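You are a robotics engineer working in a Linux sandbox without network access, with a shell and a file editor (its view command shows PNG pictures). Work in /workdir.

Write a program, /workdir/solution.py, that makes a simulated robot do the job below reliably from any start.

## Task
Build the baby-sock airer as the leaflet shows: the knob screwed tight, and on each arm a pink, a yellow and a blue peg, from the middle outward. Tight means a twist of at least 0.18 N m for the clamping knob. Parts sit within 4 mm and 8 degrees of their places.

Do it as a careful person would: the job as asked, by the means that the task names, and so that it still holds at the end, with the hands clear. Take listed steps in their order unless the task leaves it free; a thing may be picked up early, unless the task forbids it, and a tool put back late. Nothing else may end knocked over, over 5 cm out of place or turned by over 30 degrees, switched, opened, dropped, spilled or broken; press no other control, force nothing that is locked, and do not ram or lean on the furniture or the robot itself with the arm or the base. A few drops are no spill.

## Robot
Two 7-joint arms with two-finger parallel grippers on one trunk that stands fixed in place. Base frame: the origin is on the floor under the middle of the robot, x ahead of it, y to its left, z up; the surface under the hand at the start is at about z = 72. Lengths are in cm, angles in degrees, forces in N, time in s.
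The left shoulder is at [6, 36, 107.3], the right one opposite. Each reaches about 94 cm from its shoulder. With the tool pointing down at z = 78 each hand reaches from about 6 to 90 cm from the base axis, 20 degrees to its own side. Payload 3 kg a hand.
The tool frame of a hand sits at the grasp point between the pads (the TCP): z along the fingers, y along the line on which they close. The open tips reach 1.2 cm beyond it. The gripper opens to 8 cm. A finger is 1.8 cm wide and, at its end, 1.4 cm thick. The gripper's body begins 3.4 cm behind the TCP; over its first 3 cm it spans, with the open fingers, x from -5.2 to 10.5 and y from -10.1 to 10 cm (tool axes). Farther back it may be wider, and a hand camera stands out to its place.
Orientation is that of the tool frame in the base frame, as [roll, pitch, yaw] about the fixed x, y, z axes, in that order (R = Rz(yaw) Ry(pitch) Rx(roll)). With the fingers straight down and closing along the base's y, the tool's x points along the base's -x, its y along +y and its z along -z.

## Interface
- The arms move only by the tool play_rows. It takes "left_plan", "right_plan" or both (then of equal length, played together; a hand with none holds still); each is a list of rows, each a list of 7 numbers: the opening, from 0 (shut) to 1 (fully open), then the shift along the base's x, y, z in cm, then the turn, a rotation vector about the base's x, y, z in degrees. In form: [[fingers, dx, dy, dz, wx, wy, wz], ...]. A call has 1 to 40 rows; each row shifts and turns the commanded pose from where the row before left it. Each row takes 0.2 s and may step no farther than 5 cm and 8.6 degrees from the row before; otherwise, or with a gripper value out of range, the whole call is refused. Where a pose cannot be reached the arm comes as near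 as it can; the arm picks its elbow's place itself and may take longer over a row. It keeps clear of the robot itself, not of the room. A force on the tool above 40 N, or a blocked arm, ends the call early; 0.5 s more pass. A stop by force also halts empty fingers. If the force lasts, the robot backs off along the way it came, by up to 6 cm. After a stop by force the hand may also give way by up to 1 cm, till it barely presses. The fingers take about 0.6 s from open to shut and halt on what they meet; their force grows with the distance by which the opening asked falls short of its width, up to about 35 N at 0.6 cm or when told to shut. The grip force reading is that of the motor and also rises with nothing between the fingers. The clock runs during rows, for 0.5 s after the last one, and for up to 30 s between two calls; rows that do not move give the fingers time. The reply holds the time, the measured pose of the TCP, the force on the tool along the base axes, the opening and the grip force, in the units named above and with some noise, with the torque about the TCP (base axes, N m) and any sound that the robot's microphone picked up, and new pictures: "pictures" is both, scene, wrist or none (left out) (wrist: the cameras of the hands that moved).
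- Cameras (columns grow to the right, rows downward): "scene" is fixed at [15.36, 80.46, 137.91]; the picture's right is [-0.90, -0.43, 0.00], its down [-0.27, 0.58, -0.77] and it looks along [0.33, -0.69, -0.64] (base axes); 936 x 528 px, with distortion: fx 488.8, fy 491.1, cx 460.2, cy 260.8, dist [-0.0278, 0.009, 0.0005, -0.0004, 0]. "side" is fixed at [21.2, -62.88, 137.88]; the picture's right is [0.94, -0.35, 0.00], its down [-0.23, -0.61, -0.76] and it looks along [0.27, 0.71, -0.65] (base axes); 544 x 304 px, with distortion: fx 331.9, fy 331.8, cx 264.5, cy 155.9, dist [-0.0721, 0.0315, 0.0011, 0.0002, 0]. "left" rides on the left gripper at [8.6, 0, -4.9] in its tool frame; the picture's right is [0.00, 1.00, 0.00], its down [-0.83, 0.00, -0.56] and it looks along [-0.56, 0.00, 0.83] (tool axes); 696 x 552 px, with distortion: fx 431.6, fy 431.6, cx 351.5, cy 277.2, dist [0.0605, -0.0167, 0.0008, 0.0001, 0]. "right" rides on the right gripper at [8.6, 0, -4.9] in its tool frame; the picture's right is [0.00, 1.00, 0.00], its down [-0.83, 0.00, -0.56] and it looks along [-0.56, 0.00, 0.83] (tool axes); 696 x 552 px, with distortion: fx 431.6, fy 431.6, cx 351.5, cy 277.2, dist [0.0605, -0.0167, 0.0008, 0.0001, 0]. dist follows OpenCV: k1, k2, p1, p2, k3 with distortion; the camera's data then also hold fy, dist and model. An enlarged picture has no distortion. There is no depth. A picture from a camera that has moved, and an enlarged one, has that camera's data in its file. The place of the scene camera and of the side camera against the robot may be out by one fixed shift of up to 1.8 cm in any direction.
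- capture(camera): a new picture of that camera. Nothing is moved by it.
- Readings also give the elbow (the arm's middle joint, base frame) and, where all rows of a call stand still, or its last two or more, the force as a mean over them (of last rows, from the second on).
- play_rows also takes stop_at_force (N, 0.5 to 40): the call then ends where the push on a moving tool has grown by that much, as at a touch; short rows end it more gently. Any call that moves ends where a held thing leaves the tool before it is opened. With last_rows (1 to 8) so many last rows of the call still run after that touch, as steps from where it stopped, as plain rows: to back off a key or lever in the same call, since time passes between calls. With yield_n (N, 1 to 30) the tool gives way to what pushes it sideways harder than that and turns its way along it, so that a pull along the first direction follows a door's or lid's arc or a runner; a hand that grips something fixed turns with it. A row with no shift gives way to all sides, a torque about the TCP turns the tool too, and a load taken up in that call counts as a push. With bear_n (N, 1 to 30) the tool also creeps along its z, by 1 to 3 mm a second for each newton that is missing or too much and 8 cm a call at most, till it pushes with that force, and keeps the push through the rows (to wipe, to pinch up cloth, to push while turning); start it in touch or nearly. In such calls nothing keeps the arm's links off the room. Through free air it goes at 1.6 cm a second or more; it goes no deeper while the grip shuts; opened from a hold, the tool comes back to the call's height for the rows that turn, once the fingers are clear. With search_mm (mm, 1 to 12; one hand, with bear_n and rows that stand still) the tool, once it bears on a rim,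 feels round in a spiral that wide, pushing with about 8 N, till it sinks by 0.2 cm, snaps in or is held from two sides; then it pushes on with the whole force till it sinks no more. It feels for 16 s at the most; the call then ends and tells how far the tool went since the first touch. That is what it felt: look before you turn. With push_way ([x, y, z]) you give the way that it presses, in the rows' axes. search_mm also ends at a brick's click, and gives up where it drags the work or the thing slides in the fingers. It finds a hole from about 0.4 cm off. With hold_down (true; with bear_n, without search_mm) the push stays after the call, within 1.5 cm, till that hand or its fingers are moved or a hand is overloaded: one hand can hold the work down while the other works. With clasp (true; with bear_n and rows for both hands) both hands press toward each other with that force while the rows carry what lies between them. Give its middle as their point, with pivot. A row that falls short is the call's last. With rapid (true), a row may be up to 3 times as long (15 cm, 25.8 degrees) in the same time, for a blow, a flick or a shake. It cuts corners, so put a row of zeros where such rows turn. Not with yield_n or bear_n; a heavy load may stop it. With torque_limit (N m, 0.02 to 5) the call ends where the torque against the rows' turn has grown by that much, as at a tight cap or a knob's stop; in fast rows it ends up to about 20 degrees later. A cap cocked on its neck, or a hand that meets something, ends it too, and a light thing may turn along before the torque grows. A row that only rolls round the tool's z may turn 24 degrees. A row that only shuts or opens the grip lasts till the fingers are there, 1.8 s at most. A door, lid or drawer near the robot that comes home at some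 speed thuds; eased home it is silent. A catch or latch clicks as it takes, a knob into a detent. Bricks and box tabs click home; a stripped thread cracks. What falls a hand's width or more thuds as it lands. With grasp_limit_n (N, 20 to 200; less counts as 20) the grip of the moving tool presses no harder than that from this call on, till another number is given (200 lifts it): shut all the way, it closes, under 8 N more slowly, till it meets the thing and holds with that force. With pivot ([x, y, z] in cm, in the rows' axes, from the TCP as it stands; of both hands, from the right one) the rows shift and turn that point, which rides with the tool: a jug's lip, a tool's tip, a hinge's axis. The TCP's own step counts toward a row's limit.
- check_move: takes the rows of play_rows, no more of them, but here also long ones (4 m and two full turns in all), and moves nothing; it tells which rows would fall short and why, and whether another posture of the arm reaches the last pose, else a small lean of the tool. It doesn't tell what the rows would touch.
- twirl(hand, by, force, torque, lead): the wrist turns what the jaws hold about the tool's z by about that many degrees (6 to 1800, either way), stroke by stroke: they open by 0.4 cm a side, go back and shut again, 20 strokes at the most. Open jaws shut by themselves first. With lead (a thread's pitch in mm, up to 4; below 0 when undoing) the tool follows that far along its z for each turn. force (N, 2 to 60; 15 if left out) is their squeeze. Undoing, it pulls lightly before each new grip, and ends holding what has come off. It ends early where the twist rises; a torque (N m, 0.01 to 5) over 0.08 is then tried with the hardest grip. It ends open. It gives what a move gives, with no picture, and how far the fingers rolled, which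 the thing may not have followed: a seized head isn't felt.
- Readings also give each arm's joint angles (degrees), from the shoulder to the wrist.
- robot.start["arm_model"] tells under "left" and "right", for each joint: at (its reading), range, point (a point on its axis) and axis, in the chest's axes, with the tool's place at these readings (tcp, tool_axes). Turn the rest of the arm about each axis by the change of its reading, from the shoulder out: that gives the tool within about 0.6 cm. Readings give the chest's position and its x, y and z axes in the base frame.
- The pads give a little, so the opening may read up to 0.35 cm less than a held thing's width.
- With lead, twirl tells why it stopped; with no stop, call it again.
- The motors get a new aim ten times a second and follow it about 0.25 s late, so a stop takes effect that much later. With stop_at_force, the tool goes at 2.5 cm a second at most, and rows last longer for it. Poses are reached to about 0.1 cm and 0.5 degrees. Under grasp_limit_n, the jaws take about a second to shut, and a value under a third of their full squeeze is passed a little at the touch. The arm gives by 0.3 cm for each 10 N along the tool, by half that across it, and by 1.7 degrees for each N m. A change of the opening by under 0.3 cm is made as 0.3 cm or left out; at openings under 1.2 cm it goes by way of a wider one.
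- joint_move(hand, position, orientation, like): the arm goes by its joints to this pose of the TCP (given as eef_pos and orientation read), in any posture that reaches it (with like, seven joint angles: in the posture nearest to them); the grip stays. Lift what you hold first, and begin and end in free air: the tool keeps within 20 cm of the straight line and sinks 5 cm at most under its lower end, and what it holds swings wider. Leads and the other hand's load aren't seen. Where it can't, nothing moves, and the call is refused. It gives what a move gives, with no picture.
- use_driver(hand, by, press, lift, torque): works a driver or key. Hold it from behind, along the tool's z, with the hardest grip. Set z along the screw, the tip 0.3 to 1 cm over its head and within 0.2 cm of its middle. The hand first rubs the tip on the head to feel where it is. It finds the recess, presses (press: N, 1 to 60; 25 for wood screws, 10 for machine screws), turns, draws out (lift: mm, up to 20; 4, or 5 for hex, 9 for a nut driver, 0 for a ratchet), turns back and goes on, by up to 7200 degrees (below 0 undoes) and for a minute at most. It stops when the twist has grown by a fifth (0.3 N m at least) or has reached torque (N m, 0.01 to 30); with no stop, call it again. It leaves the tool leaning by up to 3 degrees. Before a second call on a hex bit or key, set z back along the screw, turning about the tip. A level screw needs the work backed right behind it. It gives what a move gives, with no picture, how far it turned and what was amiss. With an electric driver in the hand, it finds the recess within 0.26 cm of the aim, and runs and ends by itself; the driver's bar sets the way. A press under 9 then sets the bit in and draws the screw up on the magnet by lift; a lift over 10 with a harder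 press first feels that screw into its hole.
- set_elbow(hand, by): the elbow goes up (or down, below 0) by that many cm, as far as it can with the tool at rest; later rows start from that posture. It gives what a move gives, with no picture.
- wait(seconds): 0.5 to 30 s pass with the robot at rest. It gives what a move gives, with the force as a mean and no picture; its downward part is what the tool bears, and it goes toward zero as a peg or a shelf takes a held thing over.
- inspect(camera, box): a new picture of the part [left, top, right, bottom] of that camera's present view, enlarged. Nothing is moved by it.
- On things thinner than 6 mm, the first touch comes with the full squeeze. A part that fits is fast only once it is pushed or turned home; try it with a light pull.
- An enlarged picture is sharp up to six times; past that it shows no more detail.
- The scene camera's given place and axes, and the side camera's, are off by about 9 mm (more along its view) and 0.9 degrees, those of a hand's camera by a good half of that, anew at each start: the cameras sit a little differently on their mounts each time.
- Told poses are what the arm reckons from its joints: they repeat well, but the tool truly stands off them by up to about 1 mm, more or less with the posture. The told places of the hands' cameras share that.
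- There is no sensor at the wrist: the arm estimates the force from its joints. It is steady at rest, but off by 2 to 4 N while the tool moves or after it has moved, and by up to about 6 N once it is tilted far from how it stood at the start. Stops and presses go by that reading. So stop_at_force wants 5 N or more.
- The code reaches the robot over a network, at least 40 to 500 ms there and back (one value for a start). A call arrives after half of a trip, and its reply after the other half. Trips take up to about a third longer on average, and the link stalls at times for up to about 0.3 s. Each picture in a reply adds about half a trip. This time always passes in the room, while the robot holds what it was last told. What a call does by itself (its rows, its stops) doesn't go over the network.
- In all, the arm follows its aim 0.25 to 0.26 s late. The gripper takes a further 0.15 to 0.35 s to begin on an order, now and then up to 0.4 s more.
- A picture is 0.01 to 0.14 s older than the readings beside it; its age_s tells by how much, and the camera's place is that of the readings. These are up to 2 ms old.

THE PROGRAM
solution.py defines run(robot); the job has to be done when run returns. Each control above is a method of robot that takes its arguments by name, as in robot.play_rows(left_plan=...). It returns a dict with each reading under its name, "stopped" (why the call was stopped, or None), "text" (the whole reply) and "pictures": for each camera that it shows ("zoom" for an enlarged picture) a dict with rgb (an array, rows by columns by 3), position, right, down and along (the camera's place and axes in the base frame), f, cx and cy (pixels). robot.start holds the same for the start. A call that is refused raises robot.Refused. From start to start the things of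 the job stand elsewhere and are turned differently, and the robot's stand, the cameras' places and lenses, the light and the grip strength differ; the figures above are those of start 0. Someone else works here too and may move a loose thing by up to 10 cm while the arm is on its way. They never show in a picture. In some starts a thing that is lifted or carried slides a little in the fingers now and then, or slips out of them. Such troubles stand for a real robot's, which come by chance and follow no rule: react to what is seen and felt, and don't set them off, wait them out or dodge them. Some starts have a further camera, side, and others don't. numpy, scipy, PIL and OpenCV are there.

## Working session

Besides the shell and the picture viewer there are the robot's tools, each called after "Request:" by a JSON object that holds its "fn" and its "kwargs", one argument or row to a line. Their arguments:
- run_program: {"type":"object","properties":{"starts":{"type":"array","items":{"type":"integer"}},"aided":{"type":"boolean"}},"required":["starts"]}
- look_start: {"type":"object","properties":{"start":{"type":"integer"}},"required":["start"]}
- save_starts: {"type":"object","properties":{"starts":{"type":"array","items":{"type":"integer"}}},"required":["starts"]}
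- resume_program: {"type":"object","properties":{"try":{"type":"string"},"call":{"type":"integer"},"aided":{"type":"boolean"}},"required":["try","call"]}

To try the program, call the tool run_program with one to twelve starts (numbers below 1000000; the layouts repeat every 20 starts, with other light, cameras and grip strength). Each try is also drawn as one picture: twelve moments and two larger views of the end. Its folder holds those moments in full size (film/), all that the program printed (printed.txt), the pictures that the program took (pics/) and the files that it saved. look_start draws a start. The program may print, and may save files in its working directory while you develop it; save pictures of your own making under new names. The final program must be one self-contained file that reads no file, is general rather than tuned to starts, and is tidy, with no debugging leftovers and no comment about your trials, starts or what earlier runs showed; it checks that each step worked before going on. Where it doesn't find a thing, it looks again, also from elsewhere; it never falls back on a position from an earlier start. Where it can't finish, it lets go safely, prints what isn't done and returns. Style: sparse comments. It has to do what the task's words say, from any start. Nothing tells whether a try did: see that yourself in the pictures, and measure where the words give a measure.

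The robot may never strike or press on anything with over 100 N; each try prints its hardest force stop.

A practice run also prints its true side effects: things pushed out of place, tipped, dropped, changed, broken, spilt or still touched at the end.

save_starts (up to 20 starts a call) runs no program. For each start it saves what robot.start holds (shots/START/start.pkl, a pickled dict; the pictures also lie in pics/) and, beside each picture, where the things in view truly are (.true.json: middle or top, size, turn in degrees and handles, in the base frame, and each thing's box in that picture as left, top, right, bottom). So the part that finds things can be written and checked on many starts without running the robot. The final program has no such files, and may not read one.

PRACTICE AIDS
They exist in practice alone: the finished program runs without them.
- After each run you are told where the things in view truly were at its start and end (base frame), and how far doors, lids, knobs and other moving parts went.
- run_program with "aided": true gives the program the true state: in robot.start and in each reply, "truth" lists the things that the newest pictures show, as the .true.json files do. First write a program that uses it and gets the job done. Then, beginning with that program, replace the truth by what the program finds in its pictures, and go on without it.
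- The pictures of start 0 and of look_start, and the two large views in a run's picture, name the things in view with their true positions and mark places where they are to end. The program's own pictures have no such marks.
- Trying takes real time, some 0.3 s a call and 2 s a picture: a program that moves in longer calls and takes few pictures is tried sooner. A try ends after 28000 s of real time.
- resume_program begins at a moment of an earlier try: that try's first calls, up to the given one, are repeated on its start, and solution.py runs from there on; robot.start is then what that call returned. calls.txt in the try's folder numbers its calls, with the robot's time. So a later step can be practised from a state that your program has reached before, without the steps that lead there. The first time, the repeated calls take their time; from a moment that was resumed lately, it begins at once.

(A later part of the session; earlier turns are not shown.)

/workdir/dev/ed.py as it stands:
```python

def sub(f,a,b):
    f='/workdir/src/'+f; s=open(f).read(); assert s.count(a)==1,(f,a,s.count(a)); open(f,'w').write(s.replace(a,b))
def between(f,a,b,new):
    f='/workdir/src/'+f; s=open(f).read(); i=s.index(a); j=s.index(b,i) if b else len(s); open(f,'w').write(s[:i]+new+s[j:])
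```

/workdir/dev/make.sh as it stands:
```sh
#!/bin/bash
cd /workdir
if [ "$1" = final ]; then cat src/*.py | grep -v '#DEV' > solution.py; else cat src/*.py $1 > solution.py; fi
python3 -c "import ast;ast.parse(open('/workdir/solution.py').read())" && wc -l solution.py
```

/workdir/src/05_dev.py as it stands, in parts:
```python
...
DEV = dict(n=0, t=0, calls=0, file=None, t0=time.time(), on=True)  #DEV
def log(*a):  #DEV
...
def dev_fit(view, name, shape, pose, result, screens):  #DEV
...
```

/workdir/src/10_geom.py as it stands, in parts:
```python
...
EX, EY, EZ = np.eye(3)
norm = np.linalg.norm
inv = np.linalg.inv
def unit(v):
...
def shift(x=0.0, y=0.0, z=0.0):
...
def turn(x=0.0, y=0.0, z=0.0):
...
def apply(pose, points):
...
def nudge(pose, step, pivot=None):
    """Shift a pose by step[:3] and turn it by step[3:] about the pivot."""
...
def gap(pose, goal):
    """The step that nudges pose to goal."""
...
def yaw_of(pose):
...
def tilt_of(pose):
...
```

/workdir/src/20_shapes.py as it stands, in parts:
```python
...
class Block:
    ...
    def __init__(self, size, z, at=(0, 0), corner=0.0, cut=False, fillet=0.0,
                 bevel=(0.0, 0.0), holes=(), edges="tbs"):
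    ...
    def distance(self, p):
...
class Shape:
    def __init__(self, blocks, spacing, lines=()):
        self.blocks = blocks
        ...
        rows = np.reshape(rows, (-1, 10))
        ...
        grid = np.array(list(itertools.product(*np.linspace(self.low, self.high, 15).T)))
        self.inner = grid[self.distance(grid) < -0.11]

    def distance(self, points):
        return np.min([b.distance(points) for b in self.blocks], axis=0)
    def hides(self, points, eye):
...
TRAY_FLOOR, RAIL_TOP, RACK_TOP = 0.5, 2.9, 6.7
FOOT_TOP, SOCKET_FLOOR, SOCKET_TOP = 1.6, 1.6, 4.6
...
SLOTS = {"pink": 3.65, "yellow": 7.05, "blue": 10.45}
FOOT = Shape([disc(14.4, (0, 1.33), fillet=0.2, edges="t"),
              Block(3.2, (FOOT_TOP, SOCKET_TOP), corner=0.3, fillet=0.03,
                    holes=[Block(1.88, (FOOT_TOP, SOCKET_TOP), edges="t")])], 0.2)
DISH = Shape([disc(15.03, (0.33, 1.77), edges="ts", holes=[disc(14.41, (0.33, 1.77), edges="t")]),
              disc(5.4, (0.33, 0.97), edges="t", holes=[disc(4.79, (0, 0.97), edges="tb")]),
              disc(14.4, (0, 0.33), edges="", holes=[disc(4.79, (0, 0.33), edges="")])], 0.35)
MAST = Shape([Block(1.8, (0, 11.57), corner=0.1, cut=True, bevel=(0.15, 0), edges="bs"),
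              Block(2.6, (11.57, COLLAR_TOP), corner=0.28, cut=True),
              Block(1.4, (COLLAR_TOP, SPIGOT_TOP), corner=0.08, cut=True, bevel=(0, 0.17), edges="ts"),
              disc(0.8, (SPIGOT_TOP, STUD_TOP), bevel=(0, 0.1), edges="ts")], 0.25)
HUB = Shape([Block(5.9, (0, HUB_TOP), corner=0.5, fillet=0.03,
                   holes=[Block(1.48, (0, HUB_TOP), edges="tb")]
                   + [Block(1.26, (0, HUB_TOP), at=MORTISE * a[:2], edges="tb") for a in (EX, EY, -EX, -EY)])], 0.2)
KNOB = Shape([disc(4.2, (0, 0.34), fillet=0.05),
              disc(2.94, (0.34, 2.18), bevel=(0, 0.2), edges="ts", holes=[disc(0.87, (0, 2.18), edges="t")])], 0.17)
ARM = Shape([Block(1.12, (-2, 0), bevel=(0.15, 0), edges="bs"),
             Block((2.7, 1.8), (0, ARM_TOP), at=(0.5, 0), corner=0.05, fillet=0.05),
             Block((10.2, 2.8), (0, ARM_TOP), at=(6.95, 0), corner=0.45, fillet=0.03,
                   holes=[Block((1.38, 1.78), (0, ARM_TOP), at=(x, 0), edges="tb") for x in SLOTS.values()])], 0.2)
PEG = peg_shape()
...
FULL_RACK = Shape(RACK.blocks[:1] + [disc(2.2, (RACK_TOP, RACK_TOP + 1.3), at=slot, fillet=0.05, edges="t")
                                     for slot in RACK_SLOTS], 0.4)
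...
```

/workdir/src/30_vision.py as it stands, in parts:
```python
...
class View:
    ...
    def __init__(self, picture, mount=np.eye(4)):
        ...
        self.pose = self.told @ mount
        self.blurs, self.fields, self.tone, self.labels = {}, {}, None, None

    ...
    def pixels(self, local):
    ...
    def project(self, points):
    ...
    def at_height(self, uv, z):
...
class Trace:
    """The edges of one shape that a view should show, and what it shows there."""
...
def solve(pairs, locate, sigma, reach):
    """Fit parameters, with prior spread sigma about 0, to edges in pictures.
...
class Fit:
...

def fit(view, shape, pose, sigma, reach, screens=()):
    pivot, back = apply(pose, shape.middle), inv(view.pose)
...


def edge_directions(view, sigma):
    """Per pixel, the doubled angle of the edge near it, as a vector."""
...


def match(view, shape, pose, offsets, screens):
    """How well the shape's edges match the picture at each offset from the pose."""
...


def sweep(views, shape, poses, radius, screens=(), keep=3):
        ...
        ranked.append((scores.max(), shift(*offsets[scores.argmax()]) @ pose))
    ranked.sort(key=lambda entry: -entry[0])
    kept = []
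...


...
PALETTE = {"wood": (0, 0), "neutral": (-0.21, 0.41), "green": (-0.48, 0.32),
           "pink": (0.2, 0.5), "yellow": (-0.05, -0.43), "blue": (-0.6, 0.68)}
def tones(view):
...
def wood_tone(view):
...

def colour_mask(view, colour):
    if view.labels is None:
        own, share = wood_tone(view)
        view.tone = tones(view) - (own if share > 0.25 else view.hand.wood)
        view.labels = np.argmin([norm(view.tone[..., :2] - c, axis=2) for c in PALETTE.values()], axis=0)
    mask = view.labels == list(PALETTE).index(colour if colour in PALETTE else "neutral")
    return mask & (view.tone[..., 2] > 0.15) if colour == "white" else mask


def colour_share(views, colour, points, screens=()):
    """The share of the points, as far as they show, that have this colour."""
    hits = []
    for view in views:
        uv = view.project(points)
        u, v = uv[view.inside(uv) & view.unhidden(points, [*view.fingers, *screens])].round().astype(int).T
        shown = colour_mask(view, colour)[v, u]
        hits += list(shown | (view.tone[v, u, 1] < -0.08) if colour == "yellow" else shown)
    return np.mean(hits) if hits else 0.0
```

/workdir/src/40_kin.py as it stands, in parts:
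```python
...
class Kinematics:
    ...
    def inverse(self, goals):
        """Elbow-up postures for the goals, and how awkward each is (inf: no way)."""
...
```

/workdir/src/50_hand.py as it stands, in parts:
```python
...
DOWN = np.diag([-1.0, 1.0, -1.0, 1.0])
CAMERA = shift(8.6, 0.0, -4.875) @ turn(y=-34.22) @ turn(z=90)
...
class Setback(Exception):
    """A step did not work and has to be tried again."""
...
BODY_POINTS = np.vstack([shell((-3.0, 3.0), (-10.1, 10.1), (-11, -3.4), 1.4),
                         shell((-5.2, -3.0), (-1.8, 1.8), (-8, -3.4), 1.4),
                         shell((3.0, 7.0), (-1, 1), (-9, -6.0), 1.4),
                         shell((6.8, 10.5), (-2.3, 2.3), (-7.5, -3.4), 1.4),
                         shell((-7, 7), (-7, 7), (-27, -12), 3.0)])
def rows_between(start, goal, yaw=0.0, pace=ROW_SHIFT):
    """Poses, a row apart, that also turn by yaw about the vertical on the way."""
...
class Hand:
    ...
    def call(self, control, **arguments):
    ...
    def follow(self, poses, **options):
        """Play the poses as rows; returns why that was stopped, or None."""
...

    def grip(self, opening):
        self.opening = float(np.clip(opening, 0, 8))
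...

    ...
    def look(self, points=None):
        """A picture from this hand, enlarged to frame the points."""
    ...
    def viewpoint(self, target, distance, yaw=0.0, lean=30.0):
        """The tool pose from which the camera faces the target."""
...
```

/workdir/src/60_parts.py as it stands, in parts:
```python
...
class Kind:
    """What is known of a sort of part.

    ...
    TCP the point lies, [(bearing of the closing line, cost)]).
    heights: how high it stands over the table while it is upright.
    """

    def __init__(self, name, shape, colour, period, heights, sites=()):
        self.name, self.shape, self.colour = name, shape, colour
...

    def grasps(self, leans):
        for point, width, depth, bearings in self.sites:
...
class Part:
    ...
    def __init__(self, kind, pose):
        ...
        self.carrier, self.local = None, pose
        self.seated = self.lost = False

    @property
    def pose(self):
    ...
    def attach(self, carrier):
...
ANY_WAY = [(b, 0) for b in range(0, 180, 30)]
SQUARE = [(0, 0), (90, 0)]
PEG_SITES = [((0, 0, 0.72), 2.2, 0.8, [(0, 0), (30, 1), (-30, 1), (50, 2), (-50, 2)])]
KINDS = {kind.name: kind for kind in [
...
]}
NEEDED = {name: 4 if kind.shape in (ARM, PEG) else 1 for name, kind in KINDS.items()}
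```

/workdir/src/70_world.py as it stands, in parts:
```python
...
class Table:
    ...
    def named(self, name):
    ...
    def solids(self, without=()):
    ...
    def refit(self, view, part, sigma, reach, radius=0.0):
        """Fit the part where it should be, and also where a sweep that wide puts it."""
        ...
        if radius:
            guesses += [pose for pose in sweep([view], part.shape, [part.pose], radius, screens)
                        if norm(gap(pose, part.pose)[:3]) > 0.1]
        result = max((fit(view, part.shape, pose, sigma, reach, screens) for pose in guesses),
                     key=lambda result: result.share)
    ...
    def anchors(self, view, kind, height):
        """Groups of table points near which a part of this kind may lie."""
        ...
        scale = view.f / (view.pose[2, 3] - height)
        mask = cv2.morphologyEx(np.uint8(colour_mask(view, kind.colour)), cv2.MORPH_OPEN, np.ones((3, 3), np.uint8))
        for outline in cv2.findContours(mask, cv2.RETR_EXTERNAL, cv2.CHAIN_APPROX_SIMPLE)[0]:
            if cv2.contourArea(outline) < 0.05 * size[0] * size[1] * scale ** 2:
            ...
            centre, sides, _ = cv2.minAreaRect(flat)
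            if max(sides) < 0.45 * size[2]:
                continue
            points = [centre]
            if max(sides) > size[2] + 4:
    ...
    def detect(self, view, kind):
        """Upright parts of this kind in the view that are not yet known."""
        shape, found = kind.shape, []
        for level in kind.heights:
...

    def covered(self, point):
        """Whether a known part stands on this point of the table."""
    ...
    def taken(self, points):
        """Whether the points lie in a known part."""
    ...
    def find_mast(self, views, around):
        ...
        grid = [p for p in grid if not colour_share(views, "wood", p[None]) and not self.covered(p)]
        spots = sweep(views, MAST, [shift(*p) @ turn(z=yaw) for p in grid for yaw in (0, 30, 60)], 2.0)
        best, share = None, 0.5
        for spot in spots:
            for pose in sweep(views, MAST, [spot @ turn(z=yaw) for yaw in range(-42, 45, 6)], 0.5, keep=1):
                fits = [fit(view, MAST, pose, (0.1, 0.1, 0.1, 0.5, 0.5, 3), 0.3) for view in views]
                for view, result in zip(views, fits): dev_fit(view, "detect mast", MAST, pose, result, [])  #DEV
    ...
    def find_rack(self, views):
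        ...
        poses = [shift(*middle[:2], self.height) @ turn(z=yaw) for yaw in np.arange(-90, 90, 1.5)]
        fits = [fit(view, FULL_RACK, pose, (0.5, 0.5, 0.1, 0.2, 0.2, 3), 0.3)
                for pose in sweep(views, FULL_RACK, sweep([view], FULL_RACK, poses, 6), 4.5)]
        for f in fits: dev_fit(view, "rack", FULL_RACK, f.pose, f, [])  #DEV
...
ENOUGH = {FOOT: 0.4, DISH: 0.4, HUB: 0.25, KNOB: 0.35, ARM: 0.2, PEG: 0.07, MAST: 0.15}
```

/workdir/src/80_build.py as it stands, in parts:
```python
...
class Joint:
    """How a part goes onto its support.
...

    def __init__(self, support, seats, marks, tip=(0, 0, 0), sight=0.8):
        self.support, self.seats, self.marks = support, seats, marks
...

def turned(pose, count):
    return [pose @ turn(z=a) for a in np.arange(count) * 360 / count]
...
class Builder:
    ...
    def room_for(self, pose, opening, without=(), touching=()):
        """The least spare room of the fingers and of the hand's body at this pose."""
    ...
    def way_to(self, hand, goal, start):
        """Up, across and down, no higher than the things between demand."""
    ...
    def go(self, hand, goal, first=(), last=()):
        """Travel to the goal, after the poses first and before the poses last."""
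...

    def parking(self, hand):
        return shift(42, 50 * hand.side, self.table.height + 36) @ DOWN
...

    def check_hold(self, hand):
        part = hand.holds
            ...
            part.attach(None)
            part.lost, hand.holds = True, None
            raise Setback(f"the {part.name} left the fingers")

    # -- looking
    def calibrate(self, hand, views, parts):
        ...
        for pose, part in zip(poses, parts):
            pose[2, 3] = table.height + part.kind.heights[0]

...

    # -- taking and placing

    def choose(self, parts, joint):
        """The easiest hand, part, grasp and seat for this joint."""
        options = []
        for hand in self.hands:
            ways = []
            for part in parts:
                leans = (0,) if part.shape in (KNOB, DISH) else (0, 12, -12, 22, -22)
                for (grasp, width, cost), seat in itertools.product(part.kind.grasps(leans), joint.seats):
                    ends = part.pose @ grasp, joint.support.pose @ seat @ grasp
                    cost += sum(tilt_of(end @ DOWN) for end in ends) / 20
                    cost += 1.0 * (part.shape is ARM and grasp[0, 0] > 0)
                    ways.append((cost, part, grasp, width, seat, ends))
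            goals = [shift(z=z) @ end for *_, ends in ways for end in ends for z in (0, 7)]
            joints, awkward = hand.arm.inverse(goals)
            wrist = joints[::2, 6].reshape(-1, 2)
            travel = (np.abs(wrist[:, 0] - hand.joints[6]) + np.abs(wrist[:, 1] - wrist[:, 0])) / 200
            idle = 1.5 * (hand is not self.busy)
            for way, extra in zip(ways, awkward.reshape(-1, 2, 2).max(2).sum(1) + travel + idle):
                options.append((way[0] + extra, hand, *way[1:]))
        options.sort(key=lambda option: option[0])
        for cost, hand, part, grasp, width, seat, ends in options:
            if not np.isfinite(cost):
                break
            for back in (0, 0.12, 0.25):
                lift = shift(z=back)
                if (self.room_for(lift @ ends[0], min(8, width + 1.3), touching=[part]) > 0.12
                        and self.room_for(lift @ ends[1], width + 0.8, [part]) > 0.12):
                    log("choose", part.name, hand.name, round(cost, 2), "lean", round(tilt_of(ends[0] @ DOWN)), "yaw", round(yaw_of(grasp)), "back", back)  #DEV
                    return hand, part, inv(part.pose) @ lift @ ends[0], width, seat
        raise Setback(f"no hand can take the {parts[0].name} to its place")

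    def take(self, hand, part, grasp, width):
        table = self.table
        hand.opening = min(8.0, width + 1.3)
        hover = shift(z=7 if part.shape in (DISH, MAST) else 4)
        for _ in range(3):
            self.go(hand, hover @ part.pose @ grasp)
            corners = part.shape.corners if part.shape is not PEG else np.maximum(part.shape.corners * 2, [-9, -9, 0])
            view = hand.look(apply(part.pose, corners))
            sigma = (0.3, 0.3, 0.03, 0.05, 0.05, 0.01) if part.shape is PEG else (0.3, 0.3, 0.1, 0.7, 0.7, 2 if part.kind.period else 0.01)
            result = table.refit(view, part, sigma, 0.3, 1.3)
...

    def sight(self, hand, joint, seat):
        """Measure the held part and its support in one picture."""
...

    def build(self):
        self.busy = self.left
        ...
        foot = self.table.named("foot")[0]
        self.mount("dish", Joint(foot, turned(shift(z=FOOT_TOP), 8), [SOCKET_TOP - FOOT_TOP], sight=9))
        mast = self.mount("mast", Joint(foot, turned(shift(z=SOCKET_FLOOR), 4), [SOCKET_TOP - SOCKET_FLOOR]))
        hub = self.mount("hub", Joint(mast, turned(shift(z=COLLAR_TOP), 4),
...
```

View /tmp/m.png

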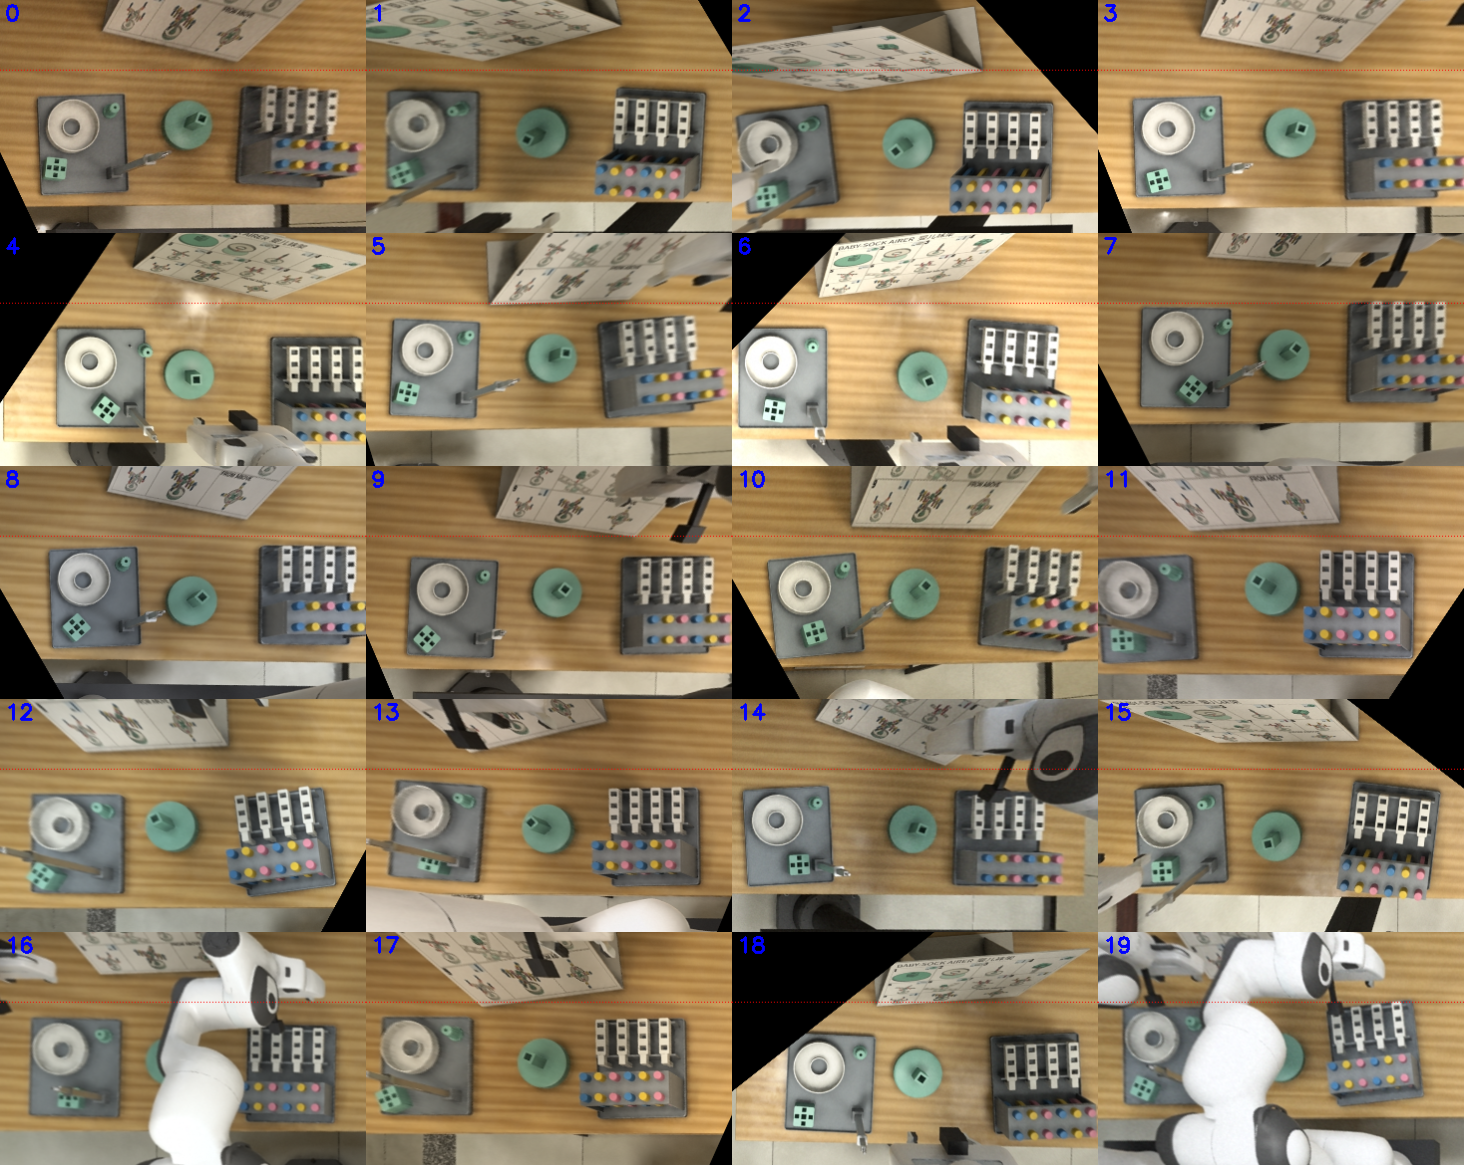

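```bash
cd /workdir && python3 - <<'E'
exec(open('dev/ed.py').read())
between('30_vision.py','def fit(view','def edge_directions','''def fit(views, shape, pose, sigma, reach, screens=()):
    """The pose near this one that best explains the edges in the views."""
    pivot = apply(pose, shape.middle)

    def locate(x):
        errors = np.vstack([np.zeros(3), x[6:].reshape(-1, 3)])
        return [inv(view.pose) @ shift(*error) @ nudge(pose, x, pivot) for view, error in zip(views, errors)]

    pairs = [(view, shape, [*view.fingers, *screens]) for view in views]
    x, cov, hits = solve(pairs, locate, [*sigma] + [0.02] * 3 * (len(views) - 1), reach)
    return Fit(nudge(pose, x, pivot), np.concatenate(hits), np.sqrt(np.diag(cov)))


''')
between('30_vision.py','def match(','    ranked.sort(','''def match(view, shape, pose, offsets, screens, colour):
    """How well the shape matches the picture at each offset from the pose."""
    local = inv(view.pose) @ pose
    trace = Trace(view, shape, local, [*view.fingers, *screens], most=130)
    if len(trace.uv) < 12:
        return np.zeros(len(offsets))
    moves = np.float32(offsets @ view.pose[:3, :3])[:, None]

    def read(image, points):
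        uv = np.float32(view.pixels(np.float32(apply(local, points)) + moves))
        return cv2.remap(image, uv, None, cv2.INTER_NEAREST).reshape(len(moves), -1)

    field = edge_directions(view, 1.3 ** max(0, round(np.log(0.13 * trace.scale) / np.log(1.3))))
    nx, ny = trace.across.T
    wanted = np.float32(np.c_[nx * nx - ny * ny, 2 * nx * ny]).ravel()
    scores = read(field, trace.points) @ wanted / (len(nx) + 12)
    if colour in (*PALETTE, "white"):
        scores *= np.minimum(1, 0.2 + read(np.uint8(colour_mask(view, colour)), shape.probes).mean(1))
    return scores


def square(radius, step=0.25):
    steps = np.arange(-round(radius / step), round(radius / step) + 1) * step
    return np.array([(x, y, 0) for x in steps for y in steps])


def sweep(views, shape, poses, offsets, screens=(), keep=3, colour=None):
    """Try each pose at each offset; return those that match best."""
    ranked = []
    for pose in poses:
        scores = np.mean([match(view, shape, pose, offsets, screens, colour) for view in views], axis=0)
        ranked.append((scores.max(), shift(*offsets[scores.argmax()]) @ pose))
''')
sub('30_vision.py','self.blurs, self.fields, self.tone, self.labels = {}, {}, None, None','self.blurs, self.fields, self.masks = {}, {}, {}')
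between('30_vision.py','def colour_mask','def colour_share','''def colour_mask(view, colour):
    if not view.masks:
        own, share = wood_tone(view)
        tone = tones(view) - (own if share > 0.25 else view.hand.wood)
        labels = np.argmin([norm(tone[..., :2] - c, axis=2) for c in PALETTE.values()], axis=0)
        view.masks = {name: labels == i for i, name in enumerate(PALETTE)}
        view.masks["metal"] = view.masks["neutral"]
        view.masks["white"] = view.masks["neutral"] & (tone[..., 2] > 0.15)
        view.masks["yellow"] |= view.masks["wood"] & (tone[..., 1] < -0.1) & (tone[..., 0] < -0.05)
    return view.masks[colour]


''')
between('30_vision.py','        shown = colour_mask(view, colour)[v, u]','    return np.mean(hits) if','''        hits += list(colour_mask(view, colour)[v, u])
''')
sub('20_shapes.py','''        self.inner = grid[self.distance(grid) < -0.11]
''','''        self.inner = grid[self.distance(grid) < -0.11]
        self.probes = self.inner[np.arange(len(self.inner)) * 0.618034 % 1 < 40 / (len(self.inner) + 1)]
''')
between('60_parts.py','    def __init__(self, name','    def grasps','''    def __init__(self, name, shape, colour, period, height, sites=(), falls=()):
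        self.name, self.shape, self.colour = name, shape, colour
        self.period, self.height, self.sites, self.falls = period, height, sites, falls

    def yaws(self, period):
        size = (self.shape.high - self.shape.low)[:3 if period == 360 else 2].max()
        return np.arange(0, period, min(12, 80 / size)) if period else [0.0]

    def resting(self):
        """The poses in which it can lie on the plane z = 0, round the origin."""
        for rest in (np.eye(4), *self.falls):
            pose = rest @ shift(*-self.shape.middle)
            pose = shift(z=-apply(pose, self.shape.points)[:, 2].min()) @ pose
            for yaw in self.yaws(self.period if abs(rest[2, 2]) > 0.99 else 360):
                yield turn(z=yaw) @ pose

''')
sub('60_parts.py','''    heights: how high it stands over the table while it is upright.
''','''    height: how high it stands over the table when it is laid out.
    falls: how else it may come to lie.
''')
between('60_parts.py','PEG_SITES =','NEEDED =','''PEG_WAYS = [(0, 0), (30, 1), (-30, 1), (50, 2), (-50, 2), (70, 3), (-70, 3), (90, 3)]
KINDS = {kind.name: kind for kind in [
    Kind("foot", FOOT, "green", 90, 0),
    Kind("dish", DISH, "white", 0, TRAY_FLOOR, [((0, 0, 0.75), 5.4, 0.97, ANY_WAY)]),
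    Kind("mast", MAST, "metal", 90, TRAY_FLOOR, [((0, 0, 13.75), 1.4, 0.3, SQUARE)], [turn(y=88)]),
    Kind("hub", HUB, "green", 90, TRAY_FLOOR, [((0, 0, 1.5), 5.9, 0.55, SQUARE)], [turn(y=90)]),
    Kind("arm", ARM, "white", 360, RAIL_TOP, [((5.35, 0, 0.55), 2.8, 0.5, [(0, 0)])],
         [turn(x=90), turn(x=-90), turn(x=180)]),
    Kind("knob", KNOB, "green", 0, TRAY_FLOOR, [((0, 0, 1.35), 3.0, 0.55, ANY_WAY)], [turn(y=111), turn(y=180)]),
    *[Kind(f"{colour} peg", PEG, colour, 0, RACK_TOP, [((0, 0, 0.72), 2.2, 0.8, PEG_WAYS)],
           [turn(y=85), turn(x=85), turn(x=180)]) for colour in SLOTS],
]}
''')
sub('70_world.py','sweep([view], part.shape, [part.pose], radius, screens)','sweep([view], part.shape, [part.pose], square(radius), screens)')
sub('70_world.py','fit(view, part.shape, pose, sigma','fit([view], part.shape, pose, sigma')
sub('70_world.py','''        mask = cv2.morphologyEx(np.uint8(colour_mask(view, kind.colour)), cv2.MORPH_OPEN, np.ones((3, 3), np.uint8))
''','''        mask = np.uint8(colour_mask(view, kind.colour))
        for part in self.parts:
            if part.kind.colour == kind.colour and not part.lost and not (part.shape is FOOT and part.seated):
                outline = cv2.convexHull(np.int32(view.project(apply(part.pose, part.shape.points)).clip(-9e3, 9e3)))
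                for thickness in (-1, int(0.8 * scale) + 1):
                    cv2.drawContours(mask, [outline], 0, 0, thickness)
        mask = cv2.morphologyEx(mask, cv2.MORPH_OPEN, np.ones((3, 3), np.uint8))
''')
sub('70_world.py','''            if max(sides) < 0.45 * size[2]:
                continue
''','''            if max(sides) < 0.28 * size[2]:
                continue
''')
between('70_world.py','        shape, found = kind.shape, []','    def covered','''        shape, z, found = kind.shape, self.height + kind.height, []
        for points in self.anchors(view, kind, z + shape.middle[2]):
            poses = [shift(*p, z) @ turn(z=yaw) @ shift(*-shape.middle[:2])
                     for p in points for yaw in kind.yaws(kind.period)]
            for pose in sweep([view], shape, poses, square(2.3), colour=kind.colour):
                screens = self.screens(view, shape, pose)
                result = fit([view], shape, pose, (0.5, 0.5, 0.2, 0.7, 0.7, 5 if kind.period else 0.01), 0.5, screens)
                if result.share > 0.6 and result.count > ENOUGH[shape] * len(shape.points):
                    if colour_share([view], kind.colour, apply(result.pose, shape.inner), screens) > 0.6:
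                        found.append(result)
                        dev_fit(view, "detect " + kind.name, shape, pose, result, screens)  #DEV
        return found

    def suspects(self, view, part, everywhere):
        """Poses in which a view from above may show a lost part."""
        kind, z = part.kind, self.height + 0.3
        points = [p for group in self.anchors(view, kind, z + 1) for p in group]
        if everywhere:
            points = [p[:2] for p in view.at_height(view.centre, z) + square(12, 4.0)]
        points = sorted(points, key=lambda p: norm(p - part.middle[:2]))[:50]
        if not points:
            return []
        spots = np.vstack([np.r_[p, z] + square(2.1, 0.3) for p in points])
        rise = unit(view.pose[:3, 3] - spots)
        poses = list(kind.resting())
        return [pose for lift in (0, 2) for pose in
                sweep([view], part.shape, poses, spots + lift * rise, keep=4, colour=kind.colour)]

    def identify(self, views, part, guesses):
        """The pose of a lost part, from guesses that match the first of several views."""
        shape, colour = part.shape, part.kind.colour
        screens = self.solids([part])
        leans = [np.zeros(3)] + [apply(turn(z=a), EX * tilt) for a in range(0, 360, 90) for tilt in (9, 18, 30)]
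        ranked = []
        for guess in guesses:
            middle = apply(guess, shape.middle)
            length = guess[:3, (shape.high - shape.low).argmax()]
            heading = turn(z=np.degrees(np.arctan2(length[1], length[0])))
            poses = [nudge(guess, np.r_[0, 0, 0, apply(heading, lean)], middle) for lean in leans]
            ray = unit(views[0].pose[:3, 3] - middle)
            offsets = np.vstack([square(0.5) + ray * t for t in np.arange(self.height + 0.4 - middle[2], 8, 0.35)])
            ranked += sweep(views, shape, poses, offsets, keep=1, colour=colour)
        fits = [fit(views, shape, pose, (0.4, 0.4, 0.4, 6, 6, 6), 0.5, screens)
                for pose in sweep(views, shape, ranked, square(0), screens, 4, colour)]
        for f in fits: [dev_fit(v, "identify " + part.name, shape, f.pose, f, screens) for v in views[:3 if f.share == max(g.share for g in fits) else 0]]; log("  cand", round(f.share, 2), f.count, apply(f.pose, shape.middle), round(tilt_of(f.pose)), round(colour_share(views, colour, apply(f.pose, shape.inner), screens), 2))  #DEV
        fits = [f for f in fits if f.share > 0.58 and f.count > 2 * ENOUGH[shape] * len(shape.points)
                and (shape is MAST or colour_share(views, colour, apply(f.pose, shape.inner), screens) > 0.5)
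                and not self.taken(apply(f.pose, shape.inner))]
        return max(fits, key=lambda f: f.share).pose if fits else None

''')
sub('70_world.py','for yaw in (0, 30, 60)], 2.0)','for yaw in (0, 30, 60)], square(2))')
sub('70_world.py','range(-42, 45, 6)], 0.5, keep=1)','range(-42, 45, 6)], square(0.5), keep=1)')
sub('70_world.py','fit(view, MAST','fit([view], MAST')
sub('70_world.py','fit(view, FULL_RACK','fit([view], FULL_RACK')
sub('70_world.py','poses, 6), 4.5)','poses, square(6)), square(4.5))')
sub('80_build.py','part.kind.heights[0]','part.kind.height')

between('80_build.py','    def parking','    def check_hold','''    def intrusion(self, pose):
        """How far the hand reaches toward the leaflet, which leans back behind the foot."""
        x, _, z = (apply(pose, BODY_POINTS[::7]) - (self.front, 0, self.table.height)).T
        return np.max((x - 0.57 * z)[z < 29], initial=0)

    def park(self, hand, aside=50):
        goal = shift(40, aside * hand.side, self.table.height + 36) @ DOWN
        hand.follow(self.way_to(hand, goal, hand.aim))

    def make_way(self, hand, goal):
        other = hand.other
        if (goal[1, 3] - other.pose[1, 3]) * hand.side < 40:
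            aside = np.clip(goal[1, 3] * other.side + 48, 50, 66)
            if other.pose[1, 3] * other.side < aside - 3:
                self.park(other, aside)

''')
sub('80_build.py','''            part.lost, hand.holds = True, None
''','''            part.lost, hand.holds = True, None
            log("DROP", part.name, part.middle)  #DEV
''')
sub('80_build.py','''    # -- taking and placing
''','''    def lookouts(self, target, distance, leans, hands):
        """Reachable poses from which a hand sees the target, the easiest first."""
        found = []
        for hand in hands:
            poses = [hand.viewpoint(target, distance, yaw, lean) for yaw in range(-180, 180, 30) for lean in leans]
            joints, costs = hand.arm.inverse(poses)
            for pose, wrist, cost in zip(poses, joints[:, 6], costs):
                if np.isfinite(cost) and self.room_for(pose, 8) > 2 and not self.intrusion(pose):
                    eye, around = (pose @ CAMERA)[:3, 3], target + square(2, 2)
                    hidden = np.any([shape.hides(apply(inv(where), around), apply(inv(where), eye))
                                     for shape, where in self.table.solids()], axis=0).mean()
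                    cost += 4 * hidden + abs(wrist - hand.joints[6]) / 150 + hand.crossing(pose)
                    found.append((cost, hand, pose))
        return [entry[1:] for entry in sorted(found, key=lambda entry: entry[0])]

    def look_from(self, hand, pose, points=None):
        hand.opening = 8.0
        self.go(hand, pose)
        return hand.look(points)

    def look_around(self, hand, target, size):
        """Close pictures of the target from two sides."""
        views, frame = [], target + size * np.vstack([np.eye(3), -np.eye(3)])
        for _ in range(2):
            for _, pose in self.lookouts(target, 26, (0,), [hand]) + self.lookouts(target, 38, (0, 10), [hand]):
                if all(view.pose[:3, 2] @ (pose @ CAMERA)[:3, 2] < 0.8 for view in views):
                    views.append(self.look_from(hand, pose, frame))
                    break
        return views

    def find(self, part):
        """Look for a part that is not where it should be, ever farther from there."""
        table = self.table
        log("find", part.name, part.middle)  #DEV
        hands = [hand for hand in self.hands if not hand.holds]
        for step in ((0, 0), (0, 16), (0, -16), (-10, 0), (12, 0), (0, 36), (0, -36)):
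            target = np.r_[part.middle[:2] + step, table.height + 3]
            for hand, pose in self.lookouts(target, 38, (29, 20), hands)[:1]:
                above = self.look_from(hand, pose)
                for everywhere in (False, True)[:1 + (part.shape in (MAST, ARM))]:
                    guesses = sweep([above], part.shape, table.suspects(above, part, everywhere), square(0),
                                    keep=8, colour=part.kind.colour)
                    guesses = [g for g in guesses if not table.explained(above, apply(g, part.shape.probes), part)]
                    if not guesses:
                        continue
                    spot = apply(guesses[0], part.shape.middle)
                    size = norm(part.shape.high - part.shape.low) / 2 + 4
                    views = [above] + self.look_around(hand, spot, size)
                    pose = table.identify(views, part, [g for g in guesses if norm(apply(g, part.shape.middle) - spot) < size])
                    if pose is not None:
                        part.attach(None)
                        part.pose, part.lost = pose, False
                        log("FOUND", part.name, part.middle, "tilt", round(tilt_of(pose)), "yaw", round(yaw_of(pose)))  #DEV
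                        return
        raise Setback(f"the {part.name} cannot be found")

    # -- taking and placing
''')
sub('70_world.py','''    def covered(self''','''    def explained(self, view, points, part):
        """Whether the view shows another part of the same kind at these points."""
        for other in self.named(part.name):
            if not other.lost:
                outline = cv2.convexHull(np.float32(view.project(apply(other.pose, other.shape.points))))
                if np.mean([cv2.pointPolygonTest(outline, tuple(uv), False) > 0 for uv in view.project(points)]) > 0.7:
                    return True
        return False

    def covered(self''')
sub('50_hand.py','''    def grip(self''','''    def crossing(self, pose):
        """The cost of working this far over on the other hand's side."""
        return max(0.0, -pose[1, 3] * self.side - 12) / 8

    def grip(self''')
between('80_build.py','    def choose','    def sight','''    def choose(self, parts, joint):
        """The easiest hand, part, grasp and seat for this joint."""
        options = []
        for hand in self.hands:
            ways = []
            for part in parts:
                leans = (0,) if part.shape in (KNOB, DISH) else (0, 12, -12, 22, -22)
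                if tilt_of(part.pose) > 10:
                    leans = (0, 10, -10, 20, -20, 30, -30, 40, -40, 48, -48, 56, -56, 65, -65, 75, -75)
                for (grasp, width, cost), seat in itertools.product(part.kind.grasps(leans), joint.seats):
                    ends = part.pose @ grasp, joint.support.pose @ seat @ grasp
                    if tilt_of(ends[0] @ DOWN) < 55:
                        cost += sum(tilt_of(e @ DOWN) / 20 + hand.crossing(e) + self.intrusion(e) for e in ends)
                        cost += 1.0 * (part.shape is ARM and grasp[0, 0] > 0)
                        cost += sum(3 * (norm(gap(ends[0], tried)[3:]) < 15) for tried in part.tried)
                        ways.append((cost, part, grasp, width, seat, ends))
            if not ways:
                continue
            goals = [shift(z=z) @ end for *_, ends in ways for end in ends for z in (0, 7)]
            joints, awkward = hand.arm.inverse(goals)
            wrist = joints[::2, 6].reshape(-1, 2)
            travel = (np.abs(wrist[:, 0] - hand.joints[6]) + np.abs(wrist[:, 1] - wrist[:, 0])) / 200
            idle = 1.5 * (hand is not self.busy)
            for way, extra in zip(ways, awkward.reshape(-1, 2, 2).max(2).sum(1) + travel + idle):
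                options.append((way[0] + extra, hand, *way[1:]))
        options = sorted((option for option in options if np.isfinite(option[0])), key=lambda option: option[0])
        for short in (0, 0.4, 0.9, 1.6):
            for (cost, hand, part, grasp, width, seat, ends), back in itertools.product(options, (0, 0.12, 0.25)):
                start = shift(z=back) @ ends[0]
                grasp = inv(part.pose) @ start
                end = shift(z=short) @ joint.support.pose @ seat @ grasp
                if (self.room_for(start, min(8, width + 1.3), touching=[part]) > 0.12
                        and self.room_for(end, width + 0.8, [part]) > 0.12):
                    log("choose", part.name, hand.name, round(cost, 2), "lean", round(tilt_of(ends[0] @ DOWN)), round(tilt_of(end @ DOWN)), "yaw", round(yaw_of(grasp)), "back", back, "short", short)  #DEV
                    joint.seat, joint.short = seat, short
                    return hand, part, grasp, width
        raise Setback(f"no hand can take the {parts[0].name} to its place")

    def take(self, hand, part, grasp, width):
        table = self.table
        hand.opening = min(8.0, width + 1.3)
        hover = shift(z=7 if part.shape in (DISH, MAST) else 4)
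        hanging = part.shape is PEG and tilt_of(part.pose) < 10
        for _ in range(3):
            self.go(hand, hover @ part.pose @ grasp)
            corners = np.maximum(part.shape.corners * 2, [-9, -9, 0]) if hanging else part.shape.corners
            view = hand.look(apply(part.pose, corners))
            sigma = (0.3, 0.3, 0.03, 0.05, 0.05, 0.01) if hanging else (0.3, 0.3, 0.1, 0.7, 0.7, 1)
            result = table.refit(view, part, sigma, 0.3, 1.3)
            if result.share < 0.6:
                part.lost = True
                raise Setback(f"the {part.name} is not where it was")
            moved = norm(apply(result.pose, part.shape.middle) - part.middle)
            part.pose = result.pose
            if moved < 0.6:
                break
        goal = part.pose @ grasp
        part.tried.append(goal)
        near = shift(z=hover[2, 3] - 2) @ goal
        stopped = hand.follow(rows_between(hand.aim, near, pace=0.5) + rows_between(near, goal, pace=0.5), stop_at_force=8)
        miss = gap(hand.pose, goal)
        log("  grasp miss", miss)  #DEV
        if norm(miss[:3]) > 0.35:
            hand.follow(rows_between(hand.aim, hover @ goal, pace=2))
            raise Setback(f"the fingers did not get round the {part.name} ({stopped})")
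        hand.grip(0)
        if abs(hand.width + 0.1 - width) > 0.35:
            hand.grip(width + 1.3)
            hand.follow(rows_between(hand.aim, hover @ goal, pace=2))
            part.lost = True
            raise Setback(f"the fingers missed the {part.name}")
        part.attach(hand)
        part.local = shift(y=-apply(part.local, part.kind.sites[0][0])[1]) @ part.local
        hand.holds, part.width = part, hand.width

''')
between('80_build.py','    def sight','    def build','''    def sight(self, hand, joint):
        """Measure the held part and its support in one picture."""
        part, support, table = hand.holds, joint.support, self.table
        target = apply(joint.goal(joint.marks[0]), joint.tip)
        view = hand.look(np.vstack([apply(part.pose, part.shape.corners), target + 3 * np.vstack([np.eye(3), -np.eye(3)])]))
        held = table.refit(view, part, (0.05, 0.05, 0.03, 1, 1, 1), 0.3)
        if held.share < 0.55:
            raise Setback(f"the {part.name} has moved in the fingers")
        part.pose = held.pose
        base = table.refit(view, support, (0.2, 0.2, 0.07, 0.5, 0.5, 1), 0.3, 0.8)
        if base.share < 0.5:
            raise Setback(f"the {support.name} is not where it was")
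        support.pose = base.pose

    def aim_at(self, hand, joint, height):
        """The pose to ask of the tool for the part to be this high over its seat."""
        return nudge(hand.aim, gap(hand.pose, joint.goal(height) @ inv(hand.holds.local)))

    def tip_error(self, hand, joint):
        return apply(inv(joint.goal()) @ hand.holds.pose, joint.tip) - joint.tip

    def lower(self, hand, joint, end, force=5):
        """Lower the part along the joint's axis, slowly where it enters something."""
        height = self.tip_error(hand, joint)[2]
        poses = []
        while height > end:
            slow = [mark + 0.25 for mark in (*joint.marks, 0) if height > mark - 0.25]
            height = max(end, height - 0.5, min(height - 0.15, max(slow, default=height)))
            poses.append(self.aim_at(hand, joint, height))
        hand.follow(poses or [hand.aim], stop_at_force=force)
        self.check_hold(hand)
        log("  lower", self.tip_error(hand, joint), hand.force)  #DEV
        return self.tip_error(hand, joint)[2]

    def bring(self, hand, joint):
        part = hand.holds
        draw = {PEG: 6.5, MAST: 3.0}.get(part.shape, 2.0)
        first = [shift(z=z) @ hand.aim for z in (0.3, *np.arange(1.0, draw + 1, 1.3))]
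        over = joint.goal(joint.marks[0] + joint.sight) @ inv(part.local) @ shift(x=-joint.aside)
        self.go(hand, shift(z=1.5) @ over, first, [over])

    def line_up(self, hand, joint):
        self.sight(hand, joint)
        for height in (0.55, 0.42, 0.3):
            hand.follow(rows_between(hand.aim, self.aim_at(hand, joint, joint.marks[0] + height), pace=1.5))
            self.check_hold(hand)
            log("  line up", self.tip_error(hand, joint))  #DEV
            if norm(self.tip_error(hand, joint)[:2]) < 0.045:
                break

    def insert(self, hand, joint):
        part = hand.holds
        end = joint.short + (0.05 if part.shape is PEG else -0.15)
        for _ in range(3):
            self.line_up(hand, joint)
            for force in (5, 7):
                if self.lower(hand, joint, end, force) < joint.short + 0.25:
                    return
            hand.follow(rows_between(hand.aim, self.aim_at(hand, joint, joint.marks[0] + joint.sight), pace=1.0))
            self.check_hold(hand)
        raise Setback(f"the {part.name} does not go in")

    def release(self, hand, joint):
        part = hand.holds
        part.attach(joint.support)
        part.local, part.seated, hand.holds = joint.seat, True, None
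        hand.grip(part.width + 0.95)
        rise = 7 if part.shape in (DISH, MAST, HUB) else 4
        hand.follow([shift(z=z) @ hand.aim for z in (0.6, 2, rise - 0.5, rise)])
        view = hand.look(apply(part.pose, part.shape.corners))
        result = self.table.refit(view, part, (0.1, 0.1, 0.1, 2, 2, 2), 0.5)
        log("  seated", gap(joint.seat, inv(joint.support.pose) @ result.pose), round(result.share, 2))  #DEV
        if result.share > 0.5 and part.shape is not PEG:
            part.pose = result.pose

    def screw(self, hand, joint):
        self.line_up(hand, joint)
        self.lower(hand, joint, 0, 6)
        for i in range(4):
            reply = hand.call("twirl", hand=hand.name, by=720, force=30, torque=0.25, lead=2.0)
            log(reply["text"][-400:], self.tip_error(hand, joint))  #DEV
            self.table.refit(hand.look(), self.table.named("arm")[0], (0.2, 0.2, 0.2, 2, 2, 3), 0.5)  #DEV
            if reply["stopped"]:
                break

    def mount(self, name, joint):
        log("=====", name)  #DEV
        for attempt in range(6):
            try:
                for part in self.table.parts:
                    if part.lost:
                        self.find(part)
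                parts = [p for p in self.table.named(name) if not p.seated]
                hand, part, grasp, width = self.choose(parts[:1], joint)
                self.busy = hand
                self.make_way(hand, joint.goal())
                self.take(hand, part, grasp, width)
                self.bring(hand, joint)
                (self.screw if part.shape is KNOB else self.insert)(hand, joint)
                self.release(hand, joint)
                return part
            except Setback as why:
                log("SETBACK", why)  #DEV
                if attempt == 5 or self.busy.holds or "cannot be found" in str(why) or "no hand" in str(why):
                    raise

''')
between('80_build.py','    def __init__(self, support','def turned','''    def __init__(self, support, seats, marks, tip=(0, 0, 0), sight=0.8, aside=0.0):
        self.support, self.seats, self.marks = support, seats, marks
        self.tip, self.sight, self.aside = np.array(tip, float), sight, aside
        self.seat, self.short = seats[0], 0.0

    def goal(self, height=0.0):
        return self.support.pose @ self.seat @ shift(z=height)


''')
sub('80_build.py','''        self.mount("dish", Joint(foot, turned(shift(z=FOOT_TOP), 8), [SOCKET_TOP - FOOT_TOP], sight=9))
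''','''        self.front = foot.middle[0] + 15
        self.mount("dish", Joint(foot, turned(shift(z=FOOT_TOP), 8), [SOCKET_TOP - FOOT_TOP], sight=11, aside=6.3))
        foot.seated = True
''')
E
python3 dev/replay.py 005_start4 006_start18 | grep -E '==|not f|Err|File|line' | cut -c1-170; dev/make.sh
```

```text
== 005_start4 37.5 s 71.97 []
== 006_start18 16.3 s 71.92 []
1479 solution.py
```

```bash
cd /workdir && python3 - <<'E'
exec(open('dev/ed.py').read())
sub('60_parts.py','''        self.seated = self.lost = False
''','''        self.seated = self.lost = False
        self.width, self.tried = 0.0, []
''')
E
cat > /tmp/t.py <<'E'
import sys; sys.argv=['x','006_start18']
exec(open('/workdir/dev/replay.py').read())
log=lambda *a: print(*a) if 'fit' not in a[0] else 0
b.front=70; b.go=lambda *a,**k:0
for name,h in (('hub',b.left),('arm',b.right),('knob',b.left),('mast',b.left),('dish',b.left)):
    p=b.table.named(name)[0]; p.lost=True; cnt.update(left=0,right=0); t0=time.time(); b.hands=[h]
    try: b.find(p)
    except Exception as e: print('ERR',repr(e)); p.lost=False
    print(time.time()-t0)
b.hands=[b.left,b.right]; b.busy=b.left
p=b.table.named('pink peg')[0]; p.pose=shift(45,15,73.1)@turn(y=85); t0=time.time()
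b.choose([p],Joint(b.table.named('foot')[0], turned(shift(5,0,17), 2), [3])); print(time.time()-t0)
E
python3 /tmp/t.py 2>&1 | tail -42 | cut -c1-170
```

```text
  fit 5 detect mast share 0.72 of 175 moved [ 0.102 -0.022  0.056 -0.246 -0.006 -1.982] at [42.735 43.39  80.831]
  fit 8 detect mast share 0.69 of 380 moved [ 0.061 -0.017  0.084 -0.159 -0.145 -0.809] at [42.694 43.395 80.859]
  fit 2 detect mast share 0.36 of 363 moved [-0.012 -0.143 -0.062  0.727 -0.878 -2.301] at [44.621 43.518 80.713]
  fit 5 detect mast share 0.45 of 154 moved [0.103 0.016 0.027 0.02  0.113 0.425] at [44.736 43.678 80.802]
  fit 8 detect mast share 0.41 of 391 moved [ 0.203  0.013 -0.001  0.117 -0.005  4.38 ] at [44.836 43.675 80.773]
  fit 2 detect mast share 0.29 of 348 moved [ 0.164 -0.032 -0.055  0.152 -0.219  0.269] at [38.297 58.63  80.72 ]
  fit 5 detect mast share 0.17 of 383 moved [ 0.089  0.014 -0.025 -0.101  0.351  1.662] at [38.222 58.676 80.75 ]
  fit 8 detect mast share 0.25 of 349 moved [ 0.06   0.014 -0.013 -0.248  0.101 -3.342] at [38.193 58.676 80.761]
  fit 3 rack share 0.91 of 358 moved [0. 0. 0. 0. 0. 0.] at [ 44.961 -10.026  78.795]
  fit 3 rack share 0.57 of 358 moved [0. 0. 0. 0. 0. 0.] at [ 44.813 -10.096  78.78 ]
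  fit 3 rack share 0.83 of 358 moved [0. 0. 0. 0. 0. 0.] at [ 44.993 -10.04   78.688]
part mast [42.725 43.454 80.815] -3.1 0.2
== 006_start18 16.6 s 71.92 []
find hub [42.765 59.267 73.511]
  cand 0.89 1015 [42.765 59.279 73.562] 1 1.0
  cand 0.89 1015 [42.764 59.279 73.563] 1 1.0
  cand 0.89 1005 [42.773 59.276 73.567] 0 1.0
  cand 0.89 1016 [42.762 59.277 73.565] 1 1.0
FOUND hub [42.765 59.279 73.562] tilt 1 yaw 87
3.7009239196777344
find arm [ 59.871 -18.192  74.35 ]
  cand 0.96 1141 [ 59.881 -18.214  74.347] 0 0.95
  cand 0.82 1277 [ 59.874 -18.205  76.35 ] 180 0.97
  cand 0.96 1141 [ 59.881 -18.214  74.346] 0 0.95
  cand 0.83 1298 [ 59.874 -18.205  76.35 ] 180 0.97
FOUND arm [ 59.881 -18.214  74.347] tilt 0 yaw 4
12.831763744354248
find knob [61.552 43.05  72.701]
  cand 0.79 707 [61.186 42.863 73.473] 1 1.0
  cand 0.7 375 [61.496 42.842 72.362] 140 1.0
FOUND knob [61.186 42.863 73.473] tilt 1 yaw 2
1.9982542991638184
find mast [42.725 43.454 80.815]
  cand 0.41 1021 [47.371 39.852 72.194] 88 0.99
ERR IndexError('list index out of range')
10.528625965118408
find dish [57.002 55.057 73.313]
  cand 0.82 1136 [56.993 55.066 73.372] 0 0.94
FOUND dish [56.993 55.066 73.372] tilt 0 yaw 0
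1.350109338760376
choose pink peg left 5.08 lean 37 48 yaw 180 back 0 short 0
0.1276090145111084
```

```bash
cd /workdir && python3 - <<'E'
exec(open('dev/ed.py').read())
sub('70_world.py','(0.5, 0.5, 0.2, 0.7, 0.7, 5 if kind.period else 0.01)','(0.5, 0.5, 0.03, 0.7, 0.7, 5)')
E
dev/make.sh
```

```text
1480 solution.py
```

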